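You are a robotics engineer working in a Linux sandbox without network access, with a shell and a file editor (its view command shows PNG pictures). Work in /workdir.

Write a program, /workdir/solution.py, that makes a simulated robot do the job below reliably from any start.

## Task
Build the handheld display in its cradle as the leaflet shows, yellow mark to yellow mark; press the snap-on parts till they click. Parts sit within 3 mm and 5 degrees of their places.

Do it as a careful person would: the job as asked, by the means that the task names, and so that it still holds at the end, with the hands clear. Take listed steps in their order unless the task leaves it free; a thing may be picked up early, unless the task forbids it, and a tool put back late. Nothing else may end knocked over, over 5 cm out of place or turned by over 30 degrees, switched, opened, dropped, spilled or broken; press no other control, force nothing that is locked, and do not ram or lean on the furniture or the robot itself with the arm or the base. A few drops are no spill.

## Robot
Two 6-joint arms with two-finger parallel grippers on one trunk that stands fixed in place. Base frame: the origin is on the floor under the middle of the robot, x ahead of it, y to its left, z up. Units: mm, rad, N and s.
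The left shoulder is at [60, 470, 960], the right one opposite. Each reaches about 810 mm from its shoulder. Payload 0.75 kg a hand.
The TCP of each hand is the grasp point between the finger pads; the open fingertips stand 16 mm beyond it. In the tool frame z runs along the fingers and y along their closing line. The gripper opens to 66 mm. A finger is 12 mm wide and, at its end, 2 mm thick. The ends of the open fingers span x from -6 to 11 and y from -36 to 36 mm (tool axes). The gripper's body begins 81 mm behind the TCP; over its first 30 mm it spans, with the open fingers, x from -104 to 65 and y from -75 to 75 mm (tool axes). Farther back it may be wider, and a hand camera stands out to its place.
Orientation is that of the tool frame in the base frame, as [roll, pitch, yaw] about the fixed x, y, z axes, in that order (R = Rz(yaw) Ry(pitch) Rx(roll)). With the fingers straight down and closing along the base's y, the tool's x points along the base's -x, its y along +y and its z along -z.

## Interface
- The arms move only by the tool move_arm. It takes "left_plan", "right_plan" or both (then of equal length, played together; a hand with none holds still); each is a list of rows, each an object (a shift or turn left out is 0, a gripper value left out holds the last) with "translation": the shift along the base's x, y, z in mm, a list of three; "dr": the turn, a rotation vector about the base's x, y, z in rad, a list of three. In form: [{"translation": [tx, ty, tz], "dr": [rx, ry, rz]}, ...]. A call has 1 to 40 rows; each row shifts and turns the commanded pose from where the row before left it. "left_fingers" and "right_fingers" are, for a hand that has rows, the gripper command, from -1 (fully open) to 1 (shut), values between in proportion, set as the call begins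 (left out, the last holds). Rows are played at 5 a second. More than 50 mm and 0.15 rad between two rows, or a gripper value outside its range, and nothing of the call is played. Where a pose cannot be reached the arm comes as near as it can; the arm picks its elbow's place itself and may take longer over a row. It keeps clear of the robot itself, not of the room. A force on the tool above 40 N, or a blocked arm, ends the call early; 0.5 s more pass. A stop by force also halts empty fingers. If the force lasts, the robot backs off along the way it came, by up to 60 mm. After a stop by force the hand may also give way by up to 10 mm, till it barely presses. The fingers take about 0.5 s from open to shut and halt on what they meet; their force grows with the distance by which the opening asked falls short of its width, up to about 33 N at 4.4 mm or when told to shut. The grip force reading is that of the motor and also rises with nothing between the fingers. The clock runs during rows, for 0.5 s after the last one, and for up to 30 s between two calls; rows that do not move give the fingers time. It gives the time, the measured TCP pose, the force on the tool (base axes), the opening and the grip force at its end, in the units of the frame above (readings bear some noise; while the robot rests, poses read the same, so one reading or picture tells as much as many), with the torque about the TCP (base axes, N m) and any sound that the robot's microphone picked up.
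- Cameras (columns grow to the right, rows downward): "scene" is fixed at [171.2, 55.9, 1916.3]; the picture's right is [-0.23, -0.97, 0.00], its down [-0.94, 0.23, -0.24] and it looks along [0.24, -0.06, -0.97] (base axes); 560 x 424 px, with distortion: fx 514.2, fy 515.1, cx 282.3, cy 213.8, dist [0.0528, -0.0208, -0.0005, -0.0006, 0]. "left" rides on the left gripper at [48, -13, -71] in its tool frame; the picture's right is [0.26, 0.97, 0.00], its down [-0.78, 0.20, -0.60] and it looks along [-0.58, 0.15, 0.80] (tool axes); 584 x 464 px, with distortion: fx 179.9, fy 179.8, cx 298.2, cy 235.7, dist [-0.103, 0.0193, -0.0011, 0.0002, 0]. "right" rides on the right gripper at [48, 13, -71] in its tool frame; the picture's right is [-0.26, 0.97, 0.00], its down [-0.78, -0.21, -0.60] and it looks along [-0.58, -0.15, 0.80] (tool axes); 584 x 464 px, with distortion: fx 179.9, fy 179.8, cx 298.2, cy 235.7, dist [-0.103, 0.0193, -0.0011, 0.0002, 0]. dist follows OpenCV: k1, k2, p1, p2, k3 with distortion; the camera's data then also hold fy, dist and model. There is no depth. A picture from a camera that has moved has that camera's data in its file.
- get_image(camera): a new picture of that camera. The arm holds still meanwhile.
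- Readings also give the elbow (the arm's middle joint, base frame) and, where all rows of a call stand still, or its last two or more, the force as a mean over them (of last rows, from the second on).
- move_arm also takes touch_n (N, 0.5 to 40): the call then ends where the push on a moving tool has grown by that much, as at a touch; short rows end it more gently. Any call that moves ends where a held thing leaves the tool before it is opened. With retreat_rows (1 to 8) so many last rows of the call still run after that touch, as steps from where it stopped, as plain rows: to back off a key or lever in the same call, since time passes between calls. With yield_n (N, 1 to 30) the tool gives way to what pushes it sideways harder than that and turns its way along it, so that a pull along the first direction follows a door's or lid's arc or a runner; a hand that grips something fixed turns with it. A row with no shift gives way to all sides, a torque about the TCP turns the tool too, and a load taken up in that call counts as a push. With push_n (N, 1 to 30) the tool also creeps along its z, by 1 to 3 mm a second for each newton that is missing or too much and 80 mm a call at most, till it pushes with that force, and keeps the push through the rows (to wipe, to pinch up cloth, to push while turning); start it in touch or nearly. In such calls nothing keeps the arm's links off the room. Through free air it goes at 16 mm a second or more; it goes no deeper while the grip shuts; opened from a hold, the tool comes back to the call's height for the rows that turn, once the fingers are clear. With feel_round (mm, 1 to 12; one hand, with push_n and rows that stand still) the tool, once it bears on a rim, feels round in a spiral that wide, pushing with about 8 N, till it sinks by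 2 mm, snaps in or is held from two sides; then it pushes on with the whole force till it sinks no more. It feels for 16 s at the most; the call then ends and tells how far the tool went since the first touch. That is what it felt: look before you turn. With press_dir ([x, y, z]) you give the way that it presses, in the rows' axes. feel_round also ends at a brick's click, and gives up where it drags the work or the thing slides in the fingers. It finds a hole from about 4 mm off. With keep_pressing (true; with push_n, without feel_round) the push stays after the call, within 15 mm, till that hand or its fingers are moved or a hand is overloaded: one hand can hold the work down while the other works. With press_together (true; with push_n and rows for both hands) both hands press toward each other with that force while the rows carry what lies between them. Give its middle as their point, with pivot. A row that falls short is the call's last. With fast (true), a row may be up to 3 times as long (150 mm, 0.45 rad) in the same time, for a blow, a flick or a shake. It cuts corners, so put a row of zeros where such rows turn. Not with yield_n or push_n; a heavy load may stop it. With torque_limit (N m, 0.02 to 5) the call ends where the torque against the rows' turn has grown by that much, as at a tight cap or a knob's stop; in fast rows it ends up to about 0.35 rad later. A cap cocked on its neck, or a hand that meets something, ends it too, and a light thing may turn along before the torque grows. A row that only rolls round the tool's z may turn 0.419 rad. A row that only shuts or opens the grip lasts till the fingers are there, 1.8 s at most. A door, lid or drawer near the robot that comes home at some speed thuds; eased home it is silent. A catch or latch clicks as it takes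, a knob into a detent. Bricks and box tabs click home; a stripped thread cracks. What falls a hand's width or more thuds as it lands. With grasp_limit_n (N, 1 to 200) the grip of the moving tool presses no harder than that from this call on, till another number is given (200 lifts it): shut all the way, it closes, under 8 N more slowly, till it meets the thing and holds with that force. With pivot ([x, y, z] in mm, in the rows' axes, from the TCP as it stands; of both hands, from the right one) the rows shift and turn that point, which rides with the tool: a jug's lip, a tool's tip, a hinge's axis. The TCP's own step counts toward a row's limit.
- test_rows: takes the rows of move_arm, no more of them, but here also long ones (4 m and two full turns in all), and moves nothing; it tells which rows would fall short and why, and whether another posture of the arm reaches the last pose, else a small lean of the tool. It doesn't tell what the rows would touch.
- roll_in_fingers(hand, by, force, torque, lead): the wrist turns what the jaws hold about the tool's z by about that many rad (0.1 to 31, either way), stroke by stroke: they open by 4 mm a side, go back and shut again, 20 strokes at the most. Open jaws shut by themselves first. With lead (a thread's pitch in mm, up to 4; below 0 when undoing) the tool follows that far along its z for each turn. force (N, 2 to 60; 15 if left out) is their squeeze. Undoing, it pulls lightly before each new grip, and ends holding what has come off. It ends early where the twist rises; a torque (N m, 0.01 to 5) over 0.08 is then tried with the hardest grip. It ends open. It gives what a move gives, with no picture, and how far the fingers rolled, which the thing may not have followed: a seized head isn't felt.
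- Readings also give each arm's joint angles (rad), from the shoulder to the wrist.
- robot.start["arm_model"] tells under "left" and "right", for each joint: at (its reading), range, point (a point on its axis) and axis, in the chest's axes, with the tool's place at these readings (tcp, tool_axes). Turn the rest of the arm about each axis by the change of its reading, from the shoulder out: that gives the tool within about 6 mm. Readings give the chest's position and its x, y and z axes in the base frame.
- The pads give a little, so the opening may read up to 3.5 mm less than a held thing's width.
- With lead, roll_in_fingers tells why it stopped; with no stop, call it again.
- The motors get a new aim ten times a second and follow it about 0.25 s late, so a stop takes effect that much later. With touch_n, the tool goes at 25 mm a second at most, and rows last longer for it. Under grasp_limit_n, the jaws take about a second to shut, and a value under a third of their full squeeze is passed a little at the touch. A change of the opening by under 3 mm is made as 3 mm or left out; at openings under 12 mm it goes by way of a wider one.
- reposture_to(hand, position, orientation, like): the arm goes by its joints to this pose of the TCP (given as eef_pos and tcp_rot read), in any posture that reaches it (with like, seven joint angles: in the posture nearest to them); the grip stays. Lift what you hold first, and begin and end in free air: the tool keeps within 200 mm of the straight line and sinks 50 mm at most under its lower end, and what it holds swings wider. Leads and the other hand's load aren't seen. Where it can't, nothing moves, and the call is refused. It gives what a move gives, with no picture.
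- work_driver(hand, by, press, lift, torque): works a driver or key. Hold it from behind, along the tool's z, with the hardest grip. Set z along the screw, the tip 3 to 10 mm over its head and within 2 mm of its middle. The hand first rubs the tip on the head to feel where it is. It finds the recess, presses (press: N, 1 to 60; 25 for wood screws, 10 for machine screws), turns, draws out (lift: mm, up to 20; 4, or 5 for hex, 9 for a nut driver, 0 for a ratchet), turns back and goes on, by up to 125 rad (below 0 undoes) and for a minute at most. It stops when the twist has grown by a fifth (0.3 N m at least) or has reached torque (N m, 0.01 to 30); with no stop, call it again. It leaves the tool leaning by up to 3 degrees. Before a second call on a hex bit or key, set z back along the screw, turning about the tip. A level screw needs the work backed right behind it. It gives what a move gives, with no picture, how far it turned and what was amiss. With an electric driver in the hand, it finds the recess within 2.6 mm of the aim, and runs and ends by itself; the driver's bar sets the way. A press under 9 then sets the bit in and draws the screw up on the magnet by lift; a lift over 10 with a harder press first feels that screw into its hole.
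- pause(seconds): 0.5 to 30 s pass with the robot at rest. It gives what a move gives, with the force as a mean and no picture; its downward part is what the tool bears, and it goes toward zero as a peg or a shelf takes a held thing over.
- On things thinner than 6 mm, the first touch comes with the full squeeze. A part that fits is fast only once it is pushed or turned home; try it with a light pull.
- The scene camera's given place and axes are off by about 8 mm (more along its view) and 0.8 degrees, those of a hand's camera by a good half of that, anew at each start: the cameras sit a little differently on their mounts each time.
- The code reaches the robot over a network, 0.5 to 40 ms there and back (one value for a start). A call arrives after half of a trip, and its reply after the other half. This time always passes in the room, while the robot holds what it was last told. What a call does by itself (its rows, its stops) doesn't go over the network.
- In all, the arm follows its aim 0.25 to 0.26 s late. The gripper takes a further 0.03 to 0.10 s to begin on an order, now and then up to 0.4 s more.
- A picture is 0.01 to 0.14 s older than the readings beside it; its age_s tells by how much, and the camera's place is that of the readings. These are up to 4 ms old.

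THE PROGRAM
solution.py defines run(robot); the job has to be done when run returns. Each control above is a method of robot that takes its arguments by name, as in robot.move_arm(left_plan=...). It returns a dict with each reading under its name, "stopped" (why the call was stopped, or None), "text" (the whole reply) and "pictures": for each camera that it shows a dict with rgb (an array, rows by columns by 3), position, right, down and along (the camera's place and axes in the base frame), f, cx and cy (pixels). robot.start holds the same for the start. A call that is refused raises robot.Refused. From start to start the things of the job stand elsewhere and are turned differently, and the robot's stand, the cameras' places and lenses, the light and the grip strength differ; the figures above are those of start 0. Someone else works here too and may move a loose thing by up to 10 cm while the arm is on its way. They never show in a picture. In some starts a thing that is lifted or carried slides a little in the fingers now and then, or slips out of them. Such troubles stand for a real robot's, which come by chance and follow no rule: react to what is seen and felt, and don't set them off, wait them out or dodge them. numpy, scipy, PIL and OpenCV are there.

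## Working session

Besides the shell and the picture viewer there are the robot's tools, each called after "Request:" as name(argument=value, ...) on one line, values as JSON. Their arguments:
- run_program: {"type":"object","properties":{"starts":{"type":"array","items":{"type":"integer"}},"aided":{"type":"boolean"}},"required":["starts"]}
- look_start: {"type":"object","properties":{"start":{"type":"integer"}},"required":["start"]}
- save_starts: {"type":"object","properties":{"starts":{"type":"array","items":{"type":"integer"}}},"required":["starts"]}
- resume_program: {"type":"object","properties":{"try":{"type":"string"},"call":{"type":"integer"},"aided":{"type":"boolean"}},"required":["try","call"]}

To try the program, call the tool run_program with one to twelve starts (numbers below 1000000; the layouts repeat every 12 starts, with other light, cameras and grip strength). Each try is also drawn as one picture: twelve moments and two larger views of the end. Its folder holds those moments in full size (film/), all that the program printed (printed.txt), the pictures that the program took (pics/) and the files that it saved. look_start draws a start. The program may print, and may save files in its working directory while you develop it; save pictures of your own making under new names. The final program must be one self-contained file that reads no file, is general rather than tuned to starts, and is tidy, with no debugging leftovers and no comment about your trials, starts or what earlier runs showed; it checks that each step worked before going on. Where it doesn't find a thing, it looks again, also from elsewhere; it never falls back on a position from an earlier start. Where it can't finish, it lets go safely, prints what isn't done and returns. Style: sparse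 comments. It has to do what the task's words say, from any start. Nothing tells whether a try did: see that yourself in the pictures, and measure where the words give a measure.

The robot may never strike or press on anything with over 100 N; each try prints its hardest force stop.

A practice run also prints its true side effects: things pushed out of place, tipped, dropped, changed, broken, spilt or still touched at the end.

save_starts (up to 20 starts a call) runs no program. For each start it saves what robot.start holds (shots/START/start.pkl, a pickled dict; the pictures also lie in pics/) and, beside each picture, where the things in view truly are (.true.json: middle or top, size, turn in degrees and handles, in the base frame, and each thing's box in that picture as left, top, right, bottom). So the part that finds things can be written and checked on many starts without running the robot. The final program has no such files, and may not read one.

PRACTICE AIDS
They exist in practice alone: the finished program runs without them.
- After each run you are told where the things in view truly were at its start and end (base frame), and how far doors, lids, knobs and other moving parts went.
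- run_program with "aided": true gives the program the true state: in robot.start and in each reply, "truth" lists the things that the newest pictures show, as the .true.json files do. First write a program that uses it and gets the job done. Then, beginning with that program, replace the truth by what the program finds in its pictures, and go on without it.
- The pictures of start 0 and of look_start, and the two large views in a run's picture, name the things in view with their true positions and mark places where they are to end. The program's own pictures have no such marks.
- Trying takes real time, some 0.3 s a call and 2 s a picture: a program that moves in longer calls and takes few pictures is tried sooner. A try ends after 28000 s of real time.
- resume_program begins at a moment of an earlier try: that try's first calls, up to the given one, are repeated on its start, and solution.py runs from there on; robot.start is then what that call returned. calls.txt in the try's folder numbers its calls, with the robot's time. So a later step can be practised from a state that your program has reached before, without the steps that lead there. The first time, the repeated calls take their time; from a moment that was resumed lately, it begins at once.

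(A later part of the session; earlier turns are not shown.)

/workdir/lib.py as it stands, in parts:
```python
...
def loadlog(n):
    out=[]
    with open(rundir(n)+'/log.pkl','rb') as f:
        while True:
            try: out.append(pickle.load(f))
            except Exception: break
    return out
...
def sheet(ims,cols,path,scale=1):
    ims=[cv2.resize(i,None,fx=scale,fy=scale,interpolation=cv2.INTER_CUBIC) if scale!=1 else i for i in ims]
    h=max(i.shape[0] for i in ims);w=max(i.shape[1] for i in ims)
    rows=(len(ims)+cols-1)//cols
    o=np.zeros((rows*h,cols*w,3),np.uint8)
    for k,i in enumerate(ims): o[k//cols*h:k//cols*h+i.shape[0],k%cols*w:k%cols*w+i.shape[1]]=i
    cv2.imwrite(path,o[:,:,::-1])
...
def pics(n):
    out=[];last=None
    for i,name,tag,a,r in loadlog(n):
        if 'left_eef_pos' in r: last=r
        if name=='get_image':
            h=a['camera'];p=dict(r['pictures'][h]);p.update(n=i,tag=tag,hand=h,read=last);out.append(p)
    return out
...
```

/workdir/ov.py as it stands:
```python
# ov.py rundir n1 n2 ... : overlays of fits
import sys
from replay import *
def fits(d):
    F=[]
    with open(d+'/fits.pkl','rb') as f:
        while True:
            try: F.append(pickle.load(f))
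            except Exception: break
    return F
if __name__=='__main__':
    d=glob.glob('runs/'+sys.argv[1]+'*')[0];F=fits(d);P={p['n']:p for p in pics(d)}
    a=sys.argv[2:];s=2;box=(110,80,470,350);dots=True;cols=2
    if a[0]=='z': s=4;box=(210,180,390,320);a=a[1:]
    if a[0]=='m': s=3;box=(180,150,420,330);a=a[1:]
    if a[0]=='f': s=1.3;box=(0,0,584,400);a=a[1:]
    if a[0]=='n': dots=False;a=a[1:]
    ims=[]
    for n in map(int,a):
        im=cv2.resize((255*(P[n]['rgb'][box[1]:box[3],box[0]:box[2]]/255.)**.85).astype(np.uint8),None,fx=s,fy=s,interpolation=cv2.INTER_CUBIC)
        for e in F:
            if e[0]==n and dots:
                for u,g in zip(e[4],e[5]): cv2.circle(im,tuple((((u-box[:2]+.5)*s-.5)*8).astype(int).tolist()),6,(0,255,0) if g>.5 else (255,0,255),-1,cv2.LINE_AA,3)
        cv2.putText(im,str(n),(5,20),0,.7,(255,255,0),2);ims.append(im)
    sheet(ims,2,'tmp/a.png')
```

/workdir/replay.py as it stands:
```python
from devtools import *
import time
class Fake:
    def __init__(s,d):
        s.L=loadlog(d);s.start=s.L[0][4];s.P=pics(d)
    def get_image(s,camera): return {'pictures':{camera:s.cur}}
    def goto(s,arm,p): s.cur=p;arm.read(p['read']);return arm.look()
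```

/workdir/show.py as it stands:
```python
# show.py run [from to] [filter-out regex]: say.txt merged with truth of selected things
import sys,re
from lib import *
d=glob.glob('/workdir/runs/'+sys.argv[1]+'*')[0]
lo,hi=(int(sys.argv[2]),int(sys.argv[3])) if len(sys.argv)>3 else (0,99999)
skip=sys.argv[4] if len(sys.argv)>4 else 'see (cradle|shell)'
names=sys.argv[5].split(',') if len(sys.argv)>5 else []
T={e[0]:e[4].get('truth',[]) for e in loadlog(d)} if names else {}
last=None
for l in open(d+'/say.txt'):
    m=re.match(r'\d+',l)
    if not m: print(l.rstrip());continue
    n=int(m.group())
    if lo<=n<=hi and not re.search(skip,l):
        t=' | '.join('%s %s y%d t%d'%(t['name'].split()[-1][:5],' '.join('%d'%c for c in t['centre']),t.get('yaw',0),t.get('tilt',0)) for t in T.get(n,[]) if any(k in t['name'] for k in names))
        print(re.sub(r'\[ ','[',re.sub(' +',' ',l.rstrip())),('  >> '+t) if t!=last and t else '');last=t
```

Request:
run_program(starts=[128,129], aided=true)

```text
start 128: the program ran to its end; ended at 2610 s after 1203 calls; force stops 1, the hardest at 40 N; side effects: none; picture: runs/033_start128/film.png
truly, at the start (base frame, mm): back shell middle [326.0, -147.0, 752.0], turned -111.0 degrees; round speaker middle [508.0, -358.0, 745.0], turned -127.0 degrees; circuit board middle [470.0, 315.0, 771.0], turned -94.0 degrees; light guide middle [559.0, 347.0, 758.0], turned -99.0 degrees; diffuser middle [549.0, 256.0, 757.0], turned -96.0 degrees; black screen middle [539.0, 165.0, 758.0], turned -93.0 degrees; battery middle [341.0, -297.0, 745.0], turned -64.0 degrees; backlight frame middle [454.0, 171.0, 763.0], turned -96.0 degrees; steel bezel middle [633.0, 247.0, 756.0], turned -96.0 degrees; front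 cover middle [489.0, -227.0, 751.0], turned -111.0 degrees; black wheel cap middle [674.0, -381.0, 754.0], turned -90.0 degrees; tare key middle [409.0, -852.0, 791.0], slid to -0.0 (shut 0.0, open 2.0); bench scale middle [335.0, -910.0, 778.0], turned 90.0 degrees; finished display module middle [650.0, -897.0, 969.0], turned -99.0 degrees; finished display module middle [646.0, -1013.0, 968.0], turned 82.0 degrees; finished display module middle [713.0, -905.0, 969.0], turned -100.0 degrees
truly, at the end (base frame, mm): back shell middle [326.0, -147.0, 752.0], turned -111.0 degrees; round speaker middle [502.0, 2.0, 755.0], turned -82.0 degrees; white spacer middle [624.0, -380.0, 752.0], turned -90.0 degrees; circuit board middle [470.0, 315.0, 771.0], turned -94.0 degrees; light guide middle [559.0, 347.0, 758.0], turned -99.0 degrees; diffuser middle [383.0, -29.0, 753.0], turned -99.0 degrees; black screen middle [345.0, -28.0, 741.0], turned -63.0 degrees; battery middle [341.0, -297.0, 745.0], turned -64.0 degrees; backlight frame middle [454.0, 171.0, 763.0], turned -96.0 degrees; steel bezel middle [380.0, 21.0, 749.0], turned -90.0 degrees; front cover middle [489.0, -227.0, 751.0], turned -111.0 degrees; red key cap middle [380.0, -11.0, 746.0], turned -79.0 degrees; green key cap middle [675.0, -329.0, 752.0], turned -90.0 degrees; black wheel cap middle [674.0, -381.0, 754.0], turned -90.0 degrees; tare key middle [409.0, -852.0, 791.0], slid to -0.0 (shut 0.0, open 2.0); panel holder middle [549.0, 256.0, 748.0], turned -96.0 degrees
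truly, parts that move: tare key slides from 0 (shut) to 2 (open) mm: -0 at the start, -0 to -0 on the way, -0 at the end
harness
harness
harness
the screen is nowhere to be seen
the screen is nowhere to be seen
the screen is nowhere to be seen
the screen is nowhere to be seen
the screen is nowhere to be seen
the screen is nowhere to be seen
the screen is nowhere to be seen
harness
harness
the diffuser is not where it was
the diffuser is not in the fingers
the diffuser is not where it was
the diffuser is not where it was
the diffuser is not where it was
the diffuser is not where it was
the diffuser is not where it was

start 129: the program ran to its end; ended at 7359 s after 2874 calls; force stops 0; side effects: none; picture: runs/033_start129/film.png
truly, at the start (base frame, mm): back shell middle [425.0, -260.0, 752.0], turned -81.0 degrees; round speaker middle [477.0, -400.0, 745.0], turned -72.0 degrees; white spacer middle [657.0, -175.0, 752.0], turned -105.0 degrees; white spacer middle [644.0, -225.0, 752.0], turned -105.0 degrees; white spacer middle [630.0, -276.0, 752.0], turned -105.0 degrees; white spacer middle [617.0, -326.0, 752.0], turned -105.0 degrees; circuit board middle [390.0, 362.0, 771.0], turned -74.0 degrees; light guide middle [463.0, 423.0, 758.0], turned -79.0 degrees; diffuser middle [485.0, 334.0, 757.0], turned -76.0 degrees; black screen middle [506.0, 244.0, 758.0], turned -73.0 degrees; battery middle [399.0, -431.0, 745.0], turned -84.0 degrees; backlight frame middle [425.0, 221.0, 763.0], turned -76.0 degrees; steel bezel middle [567.0, 354.0, 756.0], turned -76.0 degrees; front cover middle [525.0, -249.0, 751.0], turned -80.0 degrees; red key cap middle [705.0, -188.0, 752.0], turned -105.0 degrees; yellow key cap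 middle [692.0, -238.0, 752.0], turned -105.0 degrees
truly, at the end (base frame, mm): back shell middle [425.0, -260.0, 752.0], turned -81.0 degrees; round speaker middle [477.0, -400.0, 745.0], turned -72.0 degrees; white spacer middle [389.0, 7.0, 746.0], turned -93.0 degrees; circuit board middle [351.0, -18.0, 763.0], turned -71.0 degrees; light guide middle [463.0, 423.0, 758.0], turned -79.0 degrees; diffuser middle [485.0, 334.0, 757.0], turned -76.0 degrees; black screen middle [506.0, 244.0, 758.0], turned -73.0 degrees; battery middle [377.0, -27.0, 745.0], turned -101.0 degrees; backlight frame middle [425.0, 221.0, 763.0], turned -76.0 degrees; steel bezel middle [567.0, 354.0, 756.0], turned -76.0 degrees; front cover middle [525.0, -249.0, 751.0], turned -80.0 degrees; red key cap middle [706.0, -187.0, 752.0], turned -105.0 degrees; black wheel cap middle [382.0, 23.0, 748.0], turned -98.0 degrees; panel holder middle [485.0, 334.0, 748.0], turned -76.0 degrees; tare key middle [409.0, -852.0, 791.0], slid to -0.0 (shut 0.0, open 2.0); bench scale middle [335.0, -910.0, 778.0], turned 90.0 degrees
truly, parts that move: tare key slides from 0 (shut) to 2 (open) mm: -0 at the start, -0 to -0 on the way, -0 at the end
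harness
the battery is nowhere to be seen
the battery is nowhere to be seen
the battery is nowhere to be seen
the battery is nowhere to be seen
the battery is nowhere to be seen
the battery is nowhere to be seen
the battery is nowhere to be seen
harness
the knob is not where it was
the knob is nowhere to be seen
the knob is nowhere to be seen
the knob is nowhere to be seen
the knob is nowhere to be seen
the knob is nowhere to be seen
the knob is nowhere to be seen
harness
the green cap is nowhere to be seen
the green cap is nowhere to be seen
the green cap is nowhere to be seen
the green cap is nowhere to be seen
the green cap is nowhere to be seen
the green cap is nowhere to be seen
the green cap is nowhere to be seen
harness
harness
the board is nowhere to be seen
the board is nowhere to be seen
the board is nowhere to be seen
the board is nowhere to be seen
the board is nowhere to be seen
the board is nowhere to be seen
the board is nowhere to be seen
```

```bash
cd /workdir; for r in 033_start128 033_start129; do python3 show.py $r 0 5000 'see |nudge|sight \[\]|^46 |TROUBLE|gripped' | cut -c1-230 | awk '/sight/{c++; if(c>4) next} !/sight/{c=0} {print}' | head -70; done
```

```text
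5 cradle mark 0.6764484693301801 
27 cradle mark 0.7688316695008878 
69 DROPPED speaker [('d speaker', [376.0, -26.0, 754.0], -174.0, 92)] 
76 sight [(0.43, array([377.4, -28. , 743. ]), 'tipped speaker')] 
80 sight [(0.41, array([377.3, -27.9, 743. ]), 'tipped speaker'), (0.15, array([483.7, 56.6, 743. ]), 'tipped speaker')] 
99 tell apart [('tipped speaker', 83), ('tipped speaker', -97)] [47.8 120.1] 
99 retrieve tipped speaker left 1.0 (3, np.float64(10.543290778759557)) 180.0 38.0 True 
120 put down [379.3 12.4 756.3] [-0. -0.8 -0.7] 
134 STOP stopped in row 1 (left hand): the force on the tool passed its limit at 40 N (the readings are from after the 
142 sight [(0.68, array([380. , 2.3, 740. ]), 'speaker'), (0.68, array([380., 2., 743.]), 'speaker'), (0.63, array([380.3, 0.8, 756.9]), 'speaker')] 
147 sight [(0.75, array([380.3, 0.8, 743. ]), 'speaker'), (0.74, array([380.2, 0.7, 740. ]), 'speaker'), (0.72, array([380.4, 0.9, 756.9]), 'speaker'), (0.2, array([460.5, -95.7, 743. ]), 'flipped speaker')] 
147 tell apart [('speaker', 0), ('flipped speaker', 0)] [24.9 70.6] 
148 speaker right [30. 0. 90. 165.] 
163 put down [379.4 -19.5 760.2] [0. 0.5 -0.9] 
179 RESULT ok speaker [('d speaker', [381.0, -10.0, 745.0], -84.0, 0)] 
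200 red cap right [30. 0. 45. 165.] 
225 DROPPED red cap [('d key cap', [381.0, 31.0, 746.0], -143.0, 95)] 
232 sight [(0.59, array([381.1, 27.4, 743. ]), 'tipped red cap'), (0.55, array([381.1, 26.3, 743. ]), 'red cap'), (0.54, array([381. , 27.2, 743. ]), 'red cap'), (0.54, array([381. , 27.1, 743. ]), 'red cap')] 
237 sight [(0.59, array([380.7, 28.2, 743. ]), 'tipped red cap'), (0.49, array([380.9, 28.4, 743. ]), 'red cap'), (0.49, array([381.1, 28.4, 743. ]), 'red cap'), (0.48, array([381. , 28.6, 743. ]), 'red cap')] 
247 tell apart [('tipped red cap', 101), ('tipped red cap', -79)] [23.4 25.5] 
247 retrieve tipped red cap left 3.2 (3, np.float64(2.9508670131795025)) 180.0 24.0 True 
267 put down [379.5 2.4 758.2] [-0. -0.7 -0.7] 
290 sight [(0.59, array([380. , -4.7, 743. ]), 'red cap'), (0.58, array([380.1, -4.8, 743. ]), 'red cap'), (0.58, array([379.9, -4.4, 743. ]), 'red cap'), (0.58, array([380.2, -4.7, 743. ]), 'red cap')] 
295 sight [(0.58, array([380.3, -4.2, 743. ]), 'red cap'), (0.58, array([380.3, -4.4, 743. ]), 'red cap'), (0.58, array([380.3, -4.4, 743. ]), 'red cap'), (0.58, array([380.4, -4.3, 743. ]), 'red cap')] 
295 tell apart [('red cap', 0), ('flipped red cap', 0)] [34.8 76.3] 
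296 red cap left [30. 0. 270. 30.] 
316 put down [379.4 -5.2 759.4] [0. -0.5 -0.9] 
326 RESULT ok red cap [('d key cap', [380.0, -11.0, 746.0], -79.0, 0)] 
326 screen left [30. 0. 0. 0.] 
346 DROPPED screen [('ck screen', [365.0, -17.0, 749.0], -72.0, 157)] 
389 sight [(0.08, array([775.4, -154.6, 744.2]), 'screen'), (0.07, array([776.4, -169.7, 742.9]), 'screen'), (0.07, array([751.4, -158.6, 757. ]), 'screen'), (0.06, array([750.4, -211.3, 757. ]), 'screen')] 
399 sight [(0.04, array([287.1, -244.8, 757. ]), 'screen')] 
404 sight [(0.05, array([510.4, 34.6, 782.6]), 'flipped screen'), (0.04, array([510.4, 34.5, 782.5]), 'flipped screen')] 
409 sight [(0.22, array([523.4, 366.3, 743.3]), 'flipped screen'), (0.2, array([588.2, 247.4, 757. ]), 'screen'), (0.18, array([588.1, 246.8, 757. ]), 'screen'), (0.17, array([523.3, 366.3, 743.3]), 'flipped screen')] 
1003 RESULT FAIL screen [('ck screen', [365.0, -17.0, 749.0], -72.0, 157)] 
1003 bezel left [30. 3. 180. 0.] 
1022 DROPPED bezel [('eel bezel', [386.0, 28.0, 749.0], -85.0, 170)] 
1029 sight [(0.47, array([385.6, 24. , 744.9]), 'bezel'), (0.39, array([385.4, 24.9, 748.3]), 'flipped bezel'), (0.22, array([473.7, 43.1, 781.3]), 'bezel'), (0.16, array([505.4, 45.9, 742.1]), 'bezel')] 
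1033 sight [(0.46, array([385.8, 24.1, 743.9]), 'bezel'), (0.39, array([386.1, 23.6, 744.2]), 'flipped bezel'), (0.2, array([475.5, 41.1, 780. ]), 'bezel')] 
1033 tell apart [('bezel', 95), ('bezel', -85), ('flipped bezel', 95), ('flipped bezel', -85)] [35.3 35.3 36.6 36.6] 
1034 bezel left [30. 0. 180. 0.] 
1048 put down [379.6 22.9 756.2] [-0. -0.5 -0.9] 
1055 RESULT ok bezel [('eel bezel', [380.0, 21.0, 749.0], -90.0, 169)] 
1055 diffuser left [30. 0. 180. 0.] 
1072 DROPPED diffuser [('diffuser', [383.0, -29.0, 753.0], -99.0, 23)] 
1079 sight [(0.3, array([464.9, 39.6, 780.6]), 'diffuser')] 
1084 sight [(0.2, array([469.4, 8.6, 757. ]), 'diffuser')] 
1089 sight [(0.26, array([503.5, 45.8, 781.6]), 'diffuser')] 
1094 sight [(0.29, array([479.7, 51.8, 780.8]), 'diffuser'), (0.22, array([466.7, -0.9, 743. ]), 'diffuser')] 
1103 retrieve diffuser left 17.1 (np.float64(13.05), -2) 180.0 32.0 False 
1114 sight [(0.23, array([479.7, 27.5, 780.4]), 'diffuser'), (0.2, array([499.2, 42.5, 757. ]), 'diffuser'), (0.17, array([500.7, 56.3, 742.2]), 'diffuser')] 
1119 sight [(0.32, array([475.8, 48.2, 782.6]), 'diffuser'), (0.27, array([470.4, 53.2, 757. ]), 'diffuser'), (0.21, array([470. , 1.9, 757. ]), 'diffuser'), (0.21, array([468.1, 0.4, 745.5]), 'diffuser')] 
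1120 diffuser left [30. 0. 180. 0.] 
1141 sight [(0.33, array([474.1, 56.2, 781. ]), 'diffuser'), (0.31, array([469.8, 55.6, 757. ]), 'diffuser'), (0.2, array([533.9, -29.8, 744.4]), 'diffuser')] 
1145 sight [(0.32, array([474.8, 53.6, 781.3]), 'diffuser'), (0.27, array([470.1, 54.7, 757. ]), 'diffuser'), (0.2, array([469.9, 2.1, 757. ]), 'diffuser'), (0.2, array([468.2, -0.6, 746.8]), 'diffuser')] 
1146 diffuser left [30. 0. 180. 0.] 
1154 sight [(0.34, array([473.4, 56.8, 780.7]), 'diffuser'), (0.2, array([469.5, 9.7, 757. ]), 'diffuser')] 
1158 sight [(0.31, array([474.5, 54.3, 782. ]), 'diffuser'), (0.21, array([469.7, 2.3, 757. ]), 'diffuser')] 
1159 diffuser left [30. 0. 180. 0.] 
1167 sight [(0.33, array([473.6, 57.4, 780.6]), 'diffuser'), (0.31, array([469.6, 56.1, 757. ]), 'diffuser')] 
1171 sight [(0.34, array([474.4, 53.8, 782. ]), 'diffuser'), (0.2, array([469.7, 2.7, 757. ]), 'diffuser'), (0.2, array([468.6, 0.1, 747.4]), 'diffuser')] 
1172 diffuser left [30. 0. 180. 0.] 
1179 sight [(0.32, array([473.7, 56.8, 781. ]), 'diffuser'), (0.31, array([469.7, 55.6, 757. ]), 'diffuser')] 
1183 sight [(0.32, array([474.6, 53.9, 782.6]), 'diffuser'), (0.27, array([470.1, 54.8, 757. ]), 'diffuser'), (0.2, array([469.7, 2.2, 757. ]), 'diffuser')] 
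1184 diffuser left [30. 0. 180. 0.] 
1192 sight [(0.33, array([473.9, 57.3, 781. ]), 'diffuser'), (0.31, array([469.8, 56. , 757. ]), 'diffuser')] 
1196 sight [(0.3, array([474.6, 54.1, 781.1]), 'diffuser'), (0.27, array([470., 55., 757.]), 'diffuser'), (0.2, array([469.7, 2.4, 757. ]), 'diffuser')] 
1197 diffuser left [30. 0. 180. 0.] 
1200 RESULT FAIL diffuser [('diffuser', [383.0, -29.0, 753.0], -99.0, 23)] 
5 cradle mark 0.6869320852453531 
27 cradle mark 0.7565636117857737 
67 DROPPED battery [('battery', [377.0, -27.0, 745.0], -101.0, 180)] 
74 sight [(0.26, array([379.3, -30.2, 740.5]), 'flipped battery'), (0.26, array([379.8, -31.7, 746.2]), 'flipped battery'), (0.26, array([379.2, -30.1, 740. ]), 'battery'), (0.26, array([379.3, -30.4, 740.9]), 'battery')] 
78 sight [(0.24, array([380.2, -31.7, 747.8]), 'flipped battery'), (0.24, array([379.3, -30.1, 741.1]), 'flipped battery'), (0.23, array([379.3, -29.8, 740. ]), 'battery'), (0.23, array([379.3, -30.1, 741.1]), 'battery')] 
83 sight [(0.25, array([379.5, -29.2, 740.9]), 'battery'), (0.25, array([379.2, -30.1, 740. ]), 'battery'), (0.25, array([379.4, -29.9, 740.7]), 'flipped battery'), (0.2, array([379.5, -26. , 758.1]), 'flipped battery')] 
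88 sight [(0.25, array([379.9, -31.7, 746.5]), 'battery'), (0.25, array([379.5, -30.5, 740.9]), 'flipped battery'), (0.25, array([379.5, -30.6, 741.2]), 'battery'), (0.25, array([379.4, -30.2, 740. ]), 'battery')] 
820 RESULT FAIL battery [('battery', [377.0, -27.0, 745.0], -101.0, 180)] 
820 aside cannot unpack non-iterable NoneType object 
820 knob right [30. 0. 45. 165.] 
844 DROPPED knob [] 
852 sight [(0.3, array([384.5, 21.1, 746. ]), 'knob'), (0.23, array([384.4, 20.7, 743. ]), 'knob'), (0.09, array([391.1, 24.4, 743. ]), 'flipped knob'), (0.07, array([474.2, 49. , 746. ]), 'knob')] 
856 sight [(0.3, array([384.8, 20.8, 746. ]), 'knob'), (0.19, array([402.9, 188.4, 743. ]), 'tipped knob'), (0.13, array([391.2, 25.8, 743. ]), 'knob'), (0.1, array([391.2, 26. , 743. ]), 'flipped knob')] 
856 tell apart [('knob', 0), ('flipped knob', 0)] [39.1 27.6] 
857 retrieve flipped knob left 0.8 (3, np.float64(4.5)) 255.0 38.0 True 
866 sight [(0.29, array([385.5, 20.7, 746. ]), 'knob'), (0.22, array([385.3, 20.3, 743. ]), 'knob'), (0.09, array([392. , 25.7, 743. ]), 'flipped knob'), (0.09, array([391.8, 25.9, 743. ]), 'flipped knob')] 
870 sight [(0.29, array([385.7, 20.1, 746. ]), 'knob'), (0.17, array([404. , 186.6, 743. ]), 'tipped knob'), (0.13, array([391.7, 25.3, 743. ]), 'knob'), (0.1, array([392. , 25.3, 743. ]), 'flipped knob')] 
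875 sight [(0.43, array([385.3, 18.7, 743. ]), 'knob'), (0.3, array([385.3, 18.8, 743. ]), 'flipped knob'), (0.25, array([385.6, 18.3, 746. ]), 'knob'), (0.04, array([474.9, -65.6, 746. ]), 'knob')] 
880 sight [(0.25, array([386.2, 20.2, 746. ]), 'knob'), (0.17, array([403.8, 188.2, 743. ]), 'tipped knob'), (0.14, array([392.4, 25. , 743. ]), 'knob'), (0.09, array([392.6, 25.4, 743. ]), 'flipped knob')] 
1581 RESULT FAIL knob [] 
1581 green cap right [30. 0. 45. 165.] 
1602 DROPPED green cap [] 
1609 sight [(0.02, array([466.5, 74.8, 743. ]), 'tipped green cap'), (0.02, array([470.1, 34.6, 743. ]), 'green cap'), (0.02, array([536.2, 34.2, 746. ]), 'green cap'), (0.02, array([464. , 28.6, 789.8]), 'green cap')] 
1614 sight [(0.02, array([469.9, 36.7, 743. ]), 'green cap'), (0.02, array([536. , 35.4, 746. ]), 'green cap'), (0.02, array([488.9, 66. , 743. ]), 'green cap'), (0.02, array([535.9, 50.2, 746. ]), 'green cap')] 
1619 sight [(0.06, array([641.2, -154.3, 743. ]), 'green cap'), (0.05, array([640.7, -154.5, 743. ]), 'flipped green cap'), (0.02, array([488.9, -106.6, 743. ]), 'tipped green cap'), (0.02, array([388.8, -51.3, 743. ]), 'green cap
1639 sight [(0.02, array([468.5, -200.3, 746. ]), 'green cap')] 
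2199 RESULT FAIL green cap [] 
2199 spacer right [30. 0. 60. 165.] 
2220 DROPPED spacer [] 
2227 sight [(0.58, array([352.1, -85.8, 743. ]), 'spacer'), (0.54, array([354.4, -83.8, 756.8]), 'spacer'), (0.52, array([351.5, -87.1, 743. ]), 'tipped spacer'), (0.43, array([353.7, -85. , 756.8]), 'tipped spacer')] 
2232 sight [(0.7, array([351.9, -86.6, 743. ]), 'spacer'), (0.65, array([352.3, -87.9, 756.8]), 'spacer'), (0.4, array([351.9, -87. , 746. ]), 'spacer'), (0.38, array([351.4, -86.5, 743. ]), 'tipped spacer')] 
2233 spacer left [30. 0. 270. 15.] 
2250 put down [383. -6.2 760.9] [0. -0.5 -0.9] 
2256 RESULT ok spacer [('te spacer', [389.0, 7.0, 746.0], -93.0, 180), ('te spacer', [644.0, -225.0, 752.0], -105.0, 0), ('te spacer', [631.0, -275.0, 752.0], -105.0, 0), ('te spacer', [618.0, -326.0, 752.0], -105.0, 0)] 
2256 board left [30. 0. 0. 0.] 
2275 DROPPED board [('uit board', [351.0, -18.0, 763.0], -71.0, 9)] 
2872 RESULT FAIL board [('uit board', [351.0, -18.0, 763.0], -71.0, 9)] 
```

```bash
cd /workdir && cat > pv.py <<'EOF'
# pv.py RUN:n RUN:n ... : raw pictures (nearest picture at or after n)
import sys
from ov import *
import json
ims=[];C={}
box=(90,40,500,380);s=1.2;a=sys.argv[1:]
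if a[0]=='z': box=(190,130,410,310);s=2.2;a=a[1:]
for x in a:
    r,n=x.split(':');d=glob.glob('runs/'+r+'*')[0]
    if d not in C: C[d]=pics(d)
    p=[p for p in C[d] if p['n']>=int(n)][0]
    im=cv2.resize(p['rgb'][box[1]:box[3],box[0]:box[2]],None,fx=s,fy=s,interpolation=cv2.INTER_CUBIC)
    cv2.putText(im,'%s:%d'%(r[-3:],p['n']),(5,20),0,.7,(255,255,0),2);ims.append(im)
sheet(ims,3,'tmp/a.png')
EOF
python3 pv.py 033_start128:353 033_start128:1033 033_start128:1079 033_start129:78 033_start129:856 033_start129:875 033_start129:1609 033_start129:2282 033_start129:2287
```

```text
(no output)
```

View /workdir/tmp/a.png

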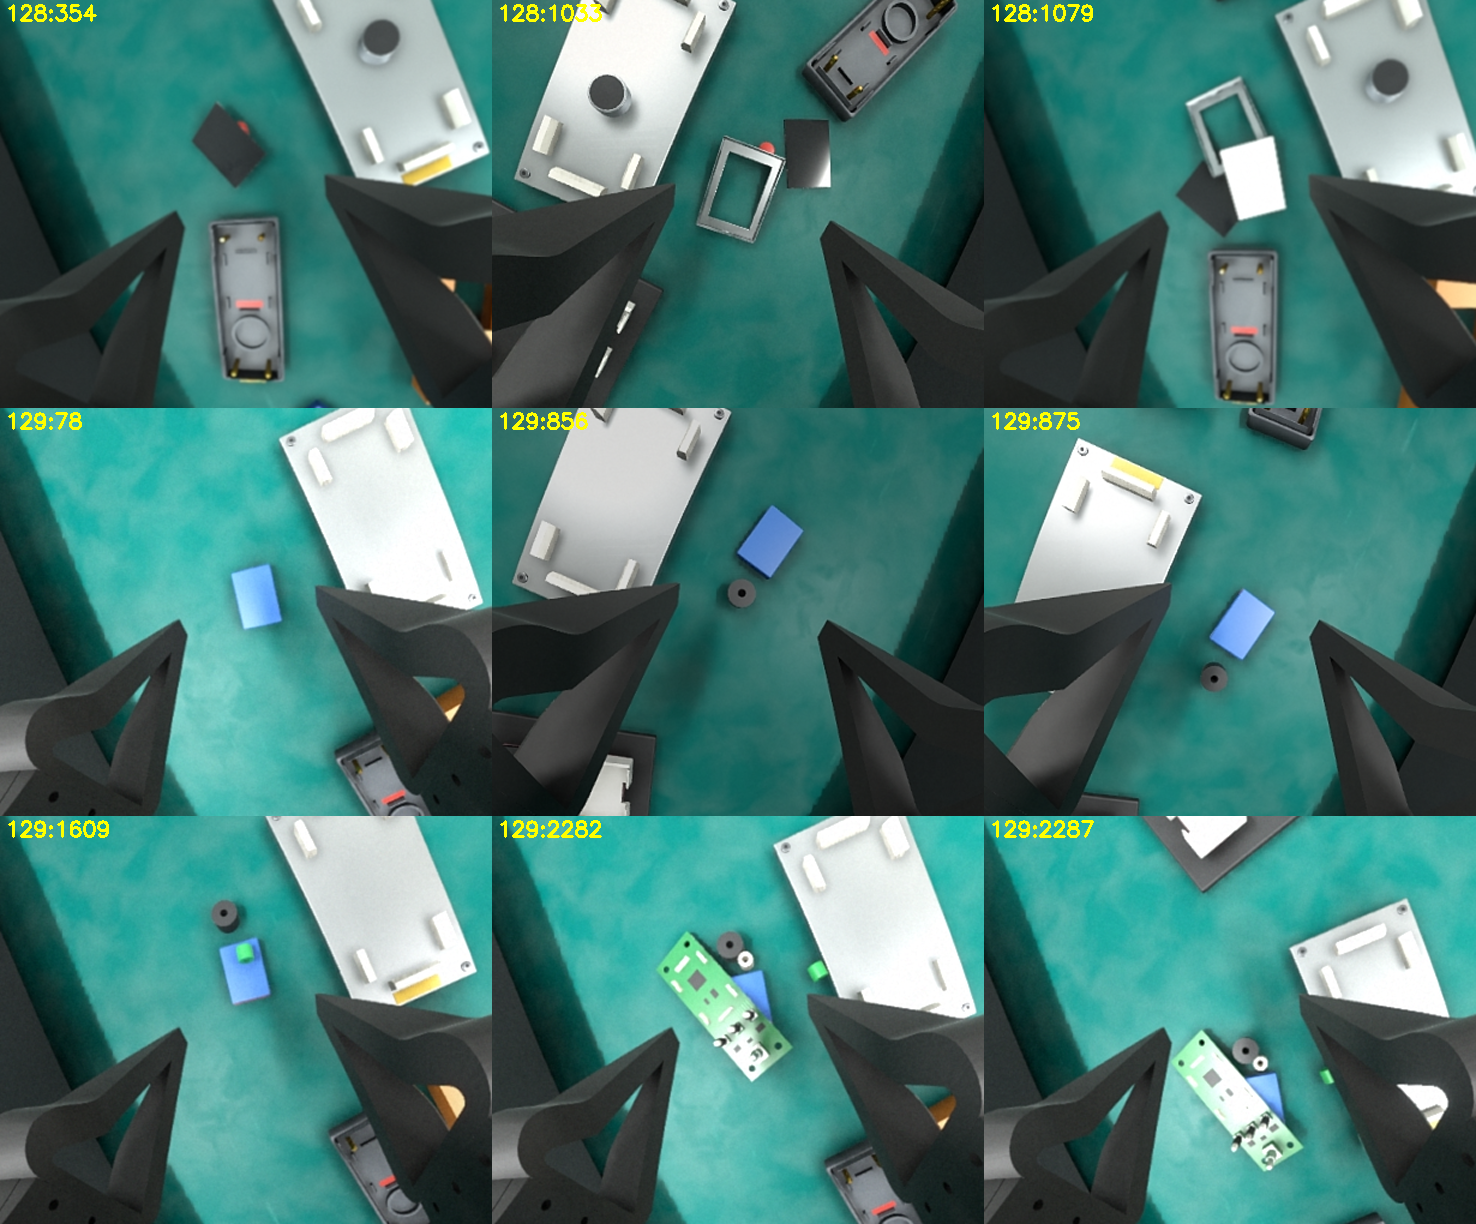

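```bash
cd /workdir && python3 show.py 033_start128 99 140 'see (cradle)' speaker | cut -c1-170;  python3 show.py 033_start128 267 285 'see (cradle)' 'red key' | cut -c1-170; python3 show.py 033_start129 856 863 'see (cradle)|sight' | cut -c1-170
```

```text
99 see tipped speaker OK 0.42 n160 s12 [3.4 2.2 3.9 0.1 0.6 53.4]   >> speak 376 -26 754 y-174 t92
99 tell apart [('tipped speaker', 83), ('tipped speaker', -97)] [47.8 120.1] 
99 retrieve tipped speaker left 1.0 (3, np.float64(10.543290778759557)) 180.0 38.0 True 
104 see tipped speaker OK 0.58 n137 s7 [-1.3 0.8 0.7 -0.1 -5.3 -4.9] 
107 see tipped speaker OK 0.58 n101 s20 [-0.9 2.7 -0.2 -0.1 0.6 12.5] 
107 nudge [4.7 -2.2 30.9] F [0.6 0.7 2.3] 
108 nudge [0.3 -0.6 26.2] F [2.9 -2.7 1.5] 
109 nudge [-0.5 -0. 22.4] F [-4.6 5.6 3.1] 
110 nudge [0.2 -0.2 19.4] F [-3.3 4.4 3. ] 
111 nudge [0.5 0.6 17.2] F [-2.4 2.5 2.8] 
112 nudge [0. 0.1 14.3] F [-2.9 2.7 3.6] 
113 nudge [0. -0.1 11.1] F [-1.4 4.1 3.9] 
114 nudge [-1. -0.2 7.4] F [-3.3 4.8 4.1] 
115 nudge [-1.5 -0.6 4.8] F [-1.4 1.2 2.9] 
116 nudge [0.4 0.4 3. ] F [-0.2 -0.1 2.4] 
117 nudge [0.3 0.3 2.1] F [-0.1 2.7 2.5] 
118 nudge [-0.1 0.1 0.4] F [-1.1 1.3 3.2] 
119 gripped 26.4 18.6 [-1.9 3.4 5.7]   >> speak 374 -27 754 y-170 t92
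120 put down [379.3 12.4 756.3] [-0. -0.8 -0.7]   >> speak 371 -24 818 y-177 t91
124 nudge [-0.2 -1.3 17.4] F [-2.6 2.7 2.9]   >> speak 380 3 762 y-85 t4
125 nudge [-0.2 0.2 13. ] F [-4.3 3.7 3.7]   >> speak 380 5 757 y-85 t4
126 nudge [0.1 0.4 9. ] F [-2.8 3.6 3.2]   >> speak 380 5 753 y-85 t4
127 nudge [0.2 0.1 6.4] F [-1.4 2.4 3. ]   >> speak 381 5 751 y-84 t4
128 nudge [0.2 0.3 3.7] F [-0.8 0.2 1.9]   >> speak 381 5 748 y-84 t4
129 nudge [0.6 -0.1 3.9] F [0.3 0.1 2.8]   >> speak 381 4 748 y-84 t4
130 nudge [0.3 0.2 1.3] F [-0.3 2.6 4.4]   >> speak 381 5 746 y-84 t4
131 nudge [0.5 -0. 1.4] F [-2. 3.7 6. ]   >> speak 381 4 746 y-84 t3
132 nudge [0.6 -0.4 1.2] F [0.1 1.5 6.5] 
133 nudge [0.7 -0.7 1.2] F [-1.8 3.5 8.4] 
134 STOP stopped in row 1 (left hand): the force on the tool passed its limit at 40 N (the readings are from after the   >> speak 381 4 745 y-84 t0
267 put down [379.5 2.4 758.2] [-0. -0.7 -0.7]   >> cap 380 31 819 y-145 t94
271 nudge [-0.3 -1.8 18.2] F [-3.2 4.6 3.9]   >> cap 380 -5 765 y-80 t23
272 nudge [2.8 1.3 13.9] F [-3.8 5.3 4.5]   >> cap 383 -2 761 y-80 t23
273 nudge [0.7 -0.9 13.2] F [1.8 -1.4 2.6]   >> cap 381 -4 760 y-80 t22
274 nudge [-0.7 0.6 9. ] F [-1.8 1.5 3.5]   >> cap 379 -3 756 y-80 t22
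275 nudge [0.8 -1.1 6.3] F [-4.4 5.6 3.9]   >> cap 381 -5 753 y-80 t23
276 nudge [0.8 -1. 3.8] F [-4.1 3.6 4. ]   >> cap 381 -5 750 y-80 t23
277 nudge [-0.1 -0.4 2.8] F [2.1 -1.7 2. ]   >> cap 380 -4 749 y-80 t22
278 nudge [0.1 0.3 1.7] F [-1.5 1.5 2.9]   >> cap 380 -3 748 y-80 t22
279 nudge [0.3 0.1 1.6] F [-1.7 3.7 5.2] 
280 nudge [0.5 -0.2 1.6] F [-0.3 3.1 5.9]   >> cap 380 -4 748 y-79 t22
281 nudge [0.3 -0.5 1.6] F [-1.5 3. 6.9] 
282 nudge [0.3 -0.5 1.6] F [-3. 4.6 7.8]   >> cap 381 -4 748 y-79 t22
856 tell apart [('knob', 0), ('flipped knob', 0)] [39.1 27.6] 
857 see flipped knob NO 0.27 n67 s0 [-3.1 -9.1 5.7 0.4 0.7 -0.3] 
857 retrieve flipped knob left 0.8 (3, np.float64(4.5)) 255.0 38.0 True 
861 see flipped knob NO 0.39 n89 s0 [-6.1 6.3 -2.2 0.5 0.3 -0.4] 
861 TROUBLE the knob is not where it was 
```

```bash
cd /workdir && python3 - <<'EOF'
from lib import *
L=loadlog('runs/033_start128')
for n in (133,134,135): print(L[n][3] if n==134 else '', L[n][4]['text'][:900],'\n')
EOF
```

```text
 clock: 345.1
left_eef_pos: [371.7, 14.2, 752.1]
left_tcp_rot: [3.068, 0.833, 1.461]
left_contact_force: [-1.8, 3.5, 8.4]
left_ft_torque: [-0.02, 0.04, -0.08]
left_gripper_width: 26.4
left_grip_force: 18.3
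left_joint angles: [0.777, 0.805, 0.0, 1.686, 1.574, 0.564, -2.253]
left_elbow: [244.1, 290.0, 1125.0]
right_eef_pos: [382.9, -520.6, 935.4]
right_tcp_rot: [3.1, 0.0, 1.569]
right_contact_force: [1.3, -0.1, -0.3]
right_ft_torque: [-0.01, -0.01, -0.02]
right_gripper_width: 66.0
right_grip_force: 0.1
right_joint angles: [-0.161, -0.04, 0.0, 2.049, 0.009, 1.093, 1.408]
right_elbow: [107.0, -477.9, 1261.9]
left joints allow a turn about the tool's z of: [0.698, -5.236]
chest position: [-0.1, 0.1, 959.9]
chest axes: [[1.0, 0.0, 0.0001], [0.0, 1.0, 0.0], [-0.0001, 0.0, 1.0]] 

{'left_plan': [{'translation': [0.0, 0.0, 0.0], 'dr': [0.0, 0.0, 0.0]}, {'translation': [0.0, 0.0, 0.0], 'dr': [0.0, 0.0, 0.0]}, {'translation': [0.0, 0.0, 0.0], 'dr': [0.0, 0.0, 0.0]}, {'translation': [0.0, 0.0, 0.0], 'dr': [0.0, 0.0, 0.0]}, {'translation': [0.0, 0.0, 0.0], 'dr': [0.0, 0.0, 0.0]}], 'left_fingers': -0.27535095628845796} clock: 345.8
left_eef_pos: [369.9, 13.3, 752.0]
left_tcp_rot: [3.07, 0.836, 1.456]
left_contact_force: [-0.7, -0.4, 0.4]
left_mean force: [-3.52, 4.88, 9.35]
left_ft_torque: [-0.12, 0.08, -0.14]
left_gripper_width: 42.3
left_grip_force: 0.0
left_joint angles: [0.778, 0.806, 0.0, 1.688, 1.576, 0.569, -2.257]
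left_elbow: [243.0, 288.9, 1125.0]
right_eef_pos: [383.1, -520.7, 935.4]
right_tcp_rot: [3.098, 0.0, 1.569]
right_contact_force: [1.8, 0.1, 1.9]
right_mean force: [1.03, 0.1, -0.16]
right_ft_torque: [0.03, 0.25, 0.01]
right_gripper_width: 66.0
right_grip_force: 0.0
right_joint angles: [-0.161, -0.04, 0.0, 2.049, 0.009, 1.091, 1.408]
right_elbow: [107.0, -477.9, 1261.9]
left joints allow a turn about the tool's z of: [0.698, -5.236]
chest position: [-0.0, 0.1, 959.9]
chest axes: [[1.0, 0.0, 0.0], [0.0, 1.0, 0.0], [0.0, 0.0, 1.0]]
stops so far: 1, the hardest at 40 N
stopped in row 1 (l 

 clock: 349.1
left_eef_pos: [370.3, 12.4, 836.9]
left_tcp_rot: [3.061, 0.84, 1.449]
left_contact_force: [3.6, -5.4, -5.1]
left_ft_torque: [0.08, -0.13, 0.16]
left_gripper_width: 37.2
left_grip_force: 0.0
left_joint angles: [0.778, 0.602, 0.0, 1.716, 1.321, 0.59, -1.951]
left_elbow: [216.1, 316.0, 1174.1]
right_eef_pos: [382.9, -520.6, 935.1]
right_tcp_rot: [3.098, 0.0, 1.569]
right_contact_force: [1.6, -1.5, 0.9]
right_ft_torque: [0.04, 0.17, -0.02]
right_gripper_width: 66.0
right_grip_force: 0.1
right_joint angles: [-0.159, -0.042, 0.0, 2.051, 0.009, 1.089, 1.408]
right_elbow: [107.0, -477.1, 1262.0]
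left joints allow a turn about the tool's z of: [1.047, -4.887]
chest position: [-0.0, 0.1, 959.9]
chest axes: [[1.0, 0.0, 0.0], [0.0, 1.0, 0.0], [0.0, 0.0, 1.0]]
stops so far: 1, the hardest at 40 N 
```

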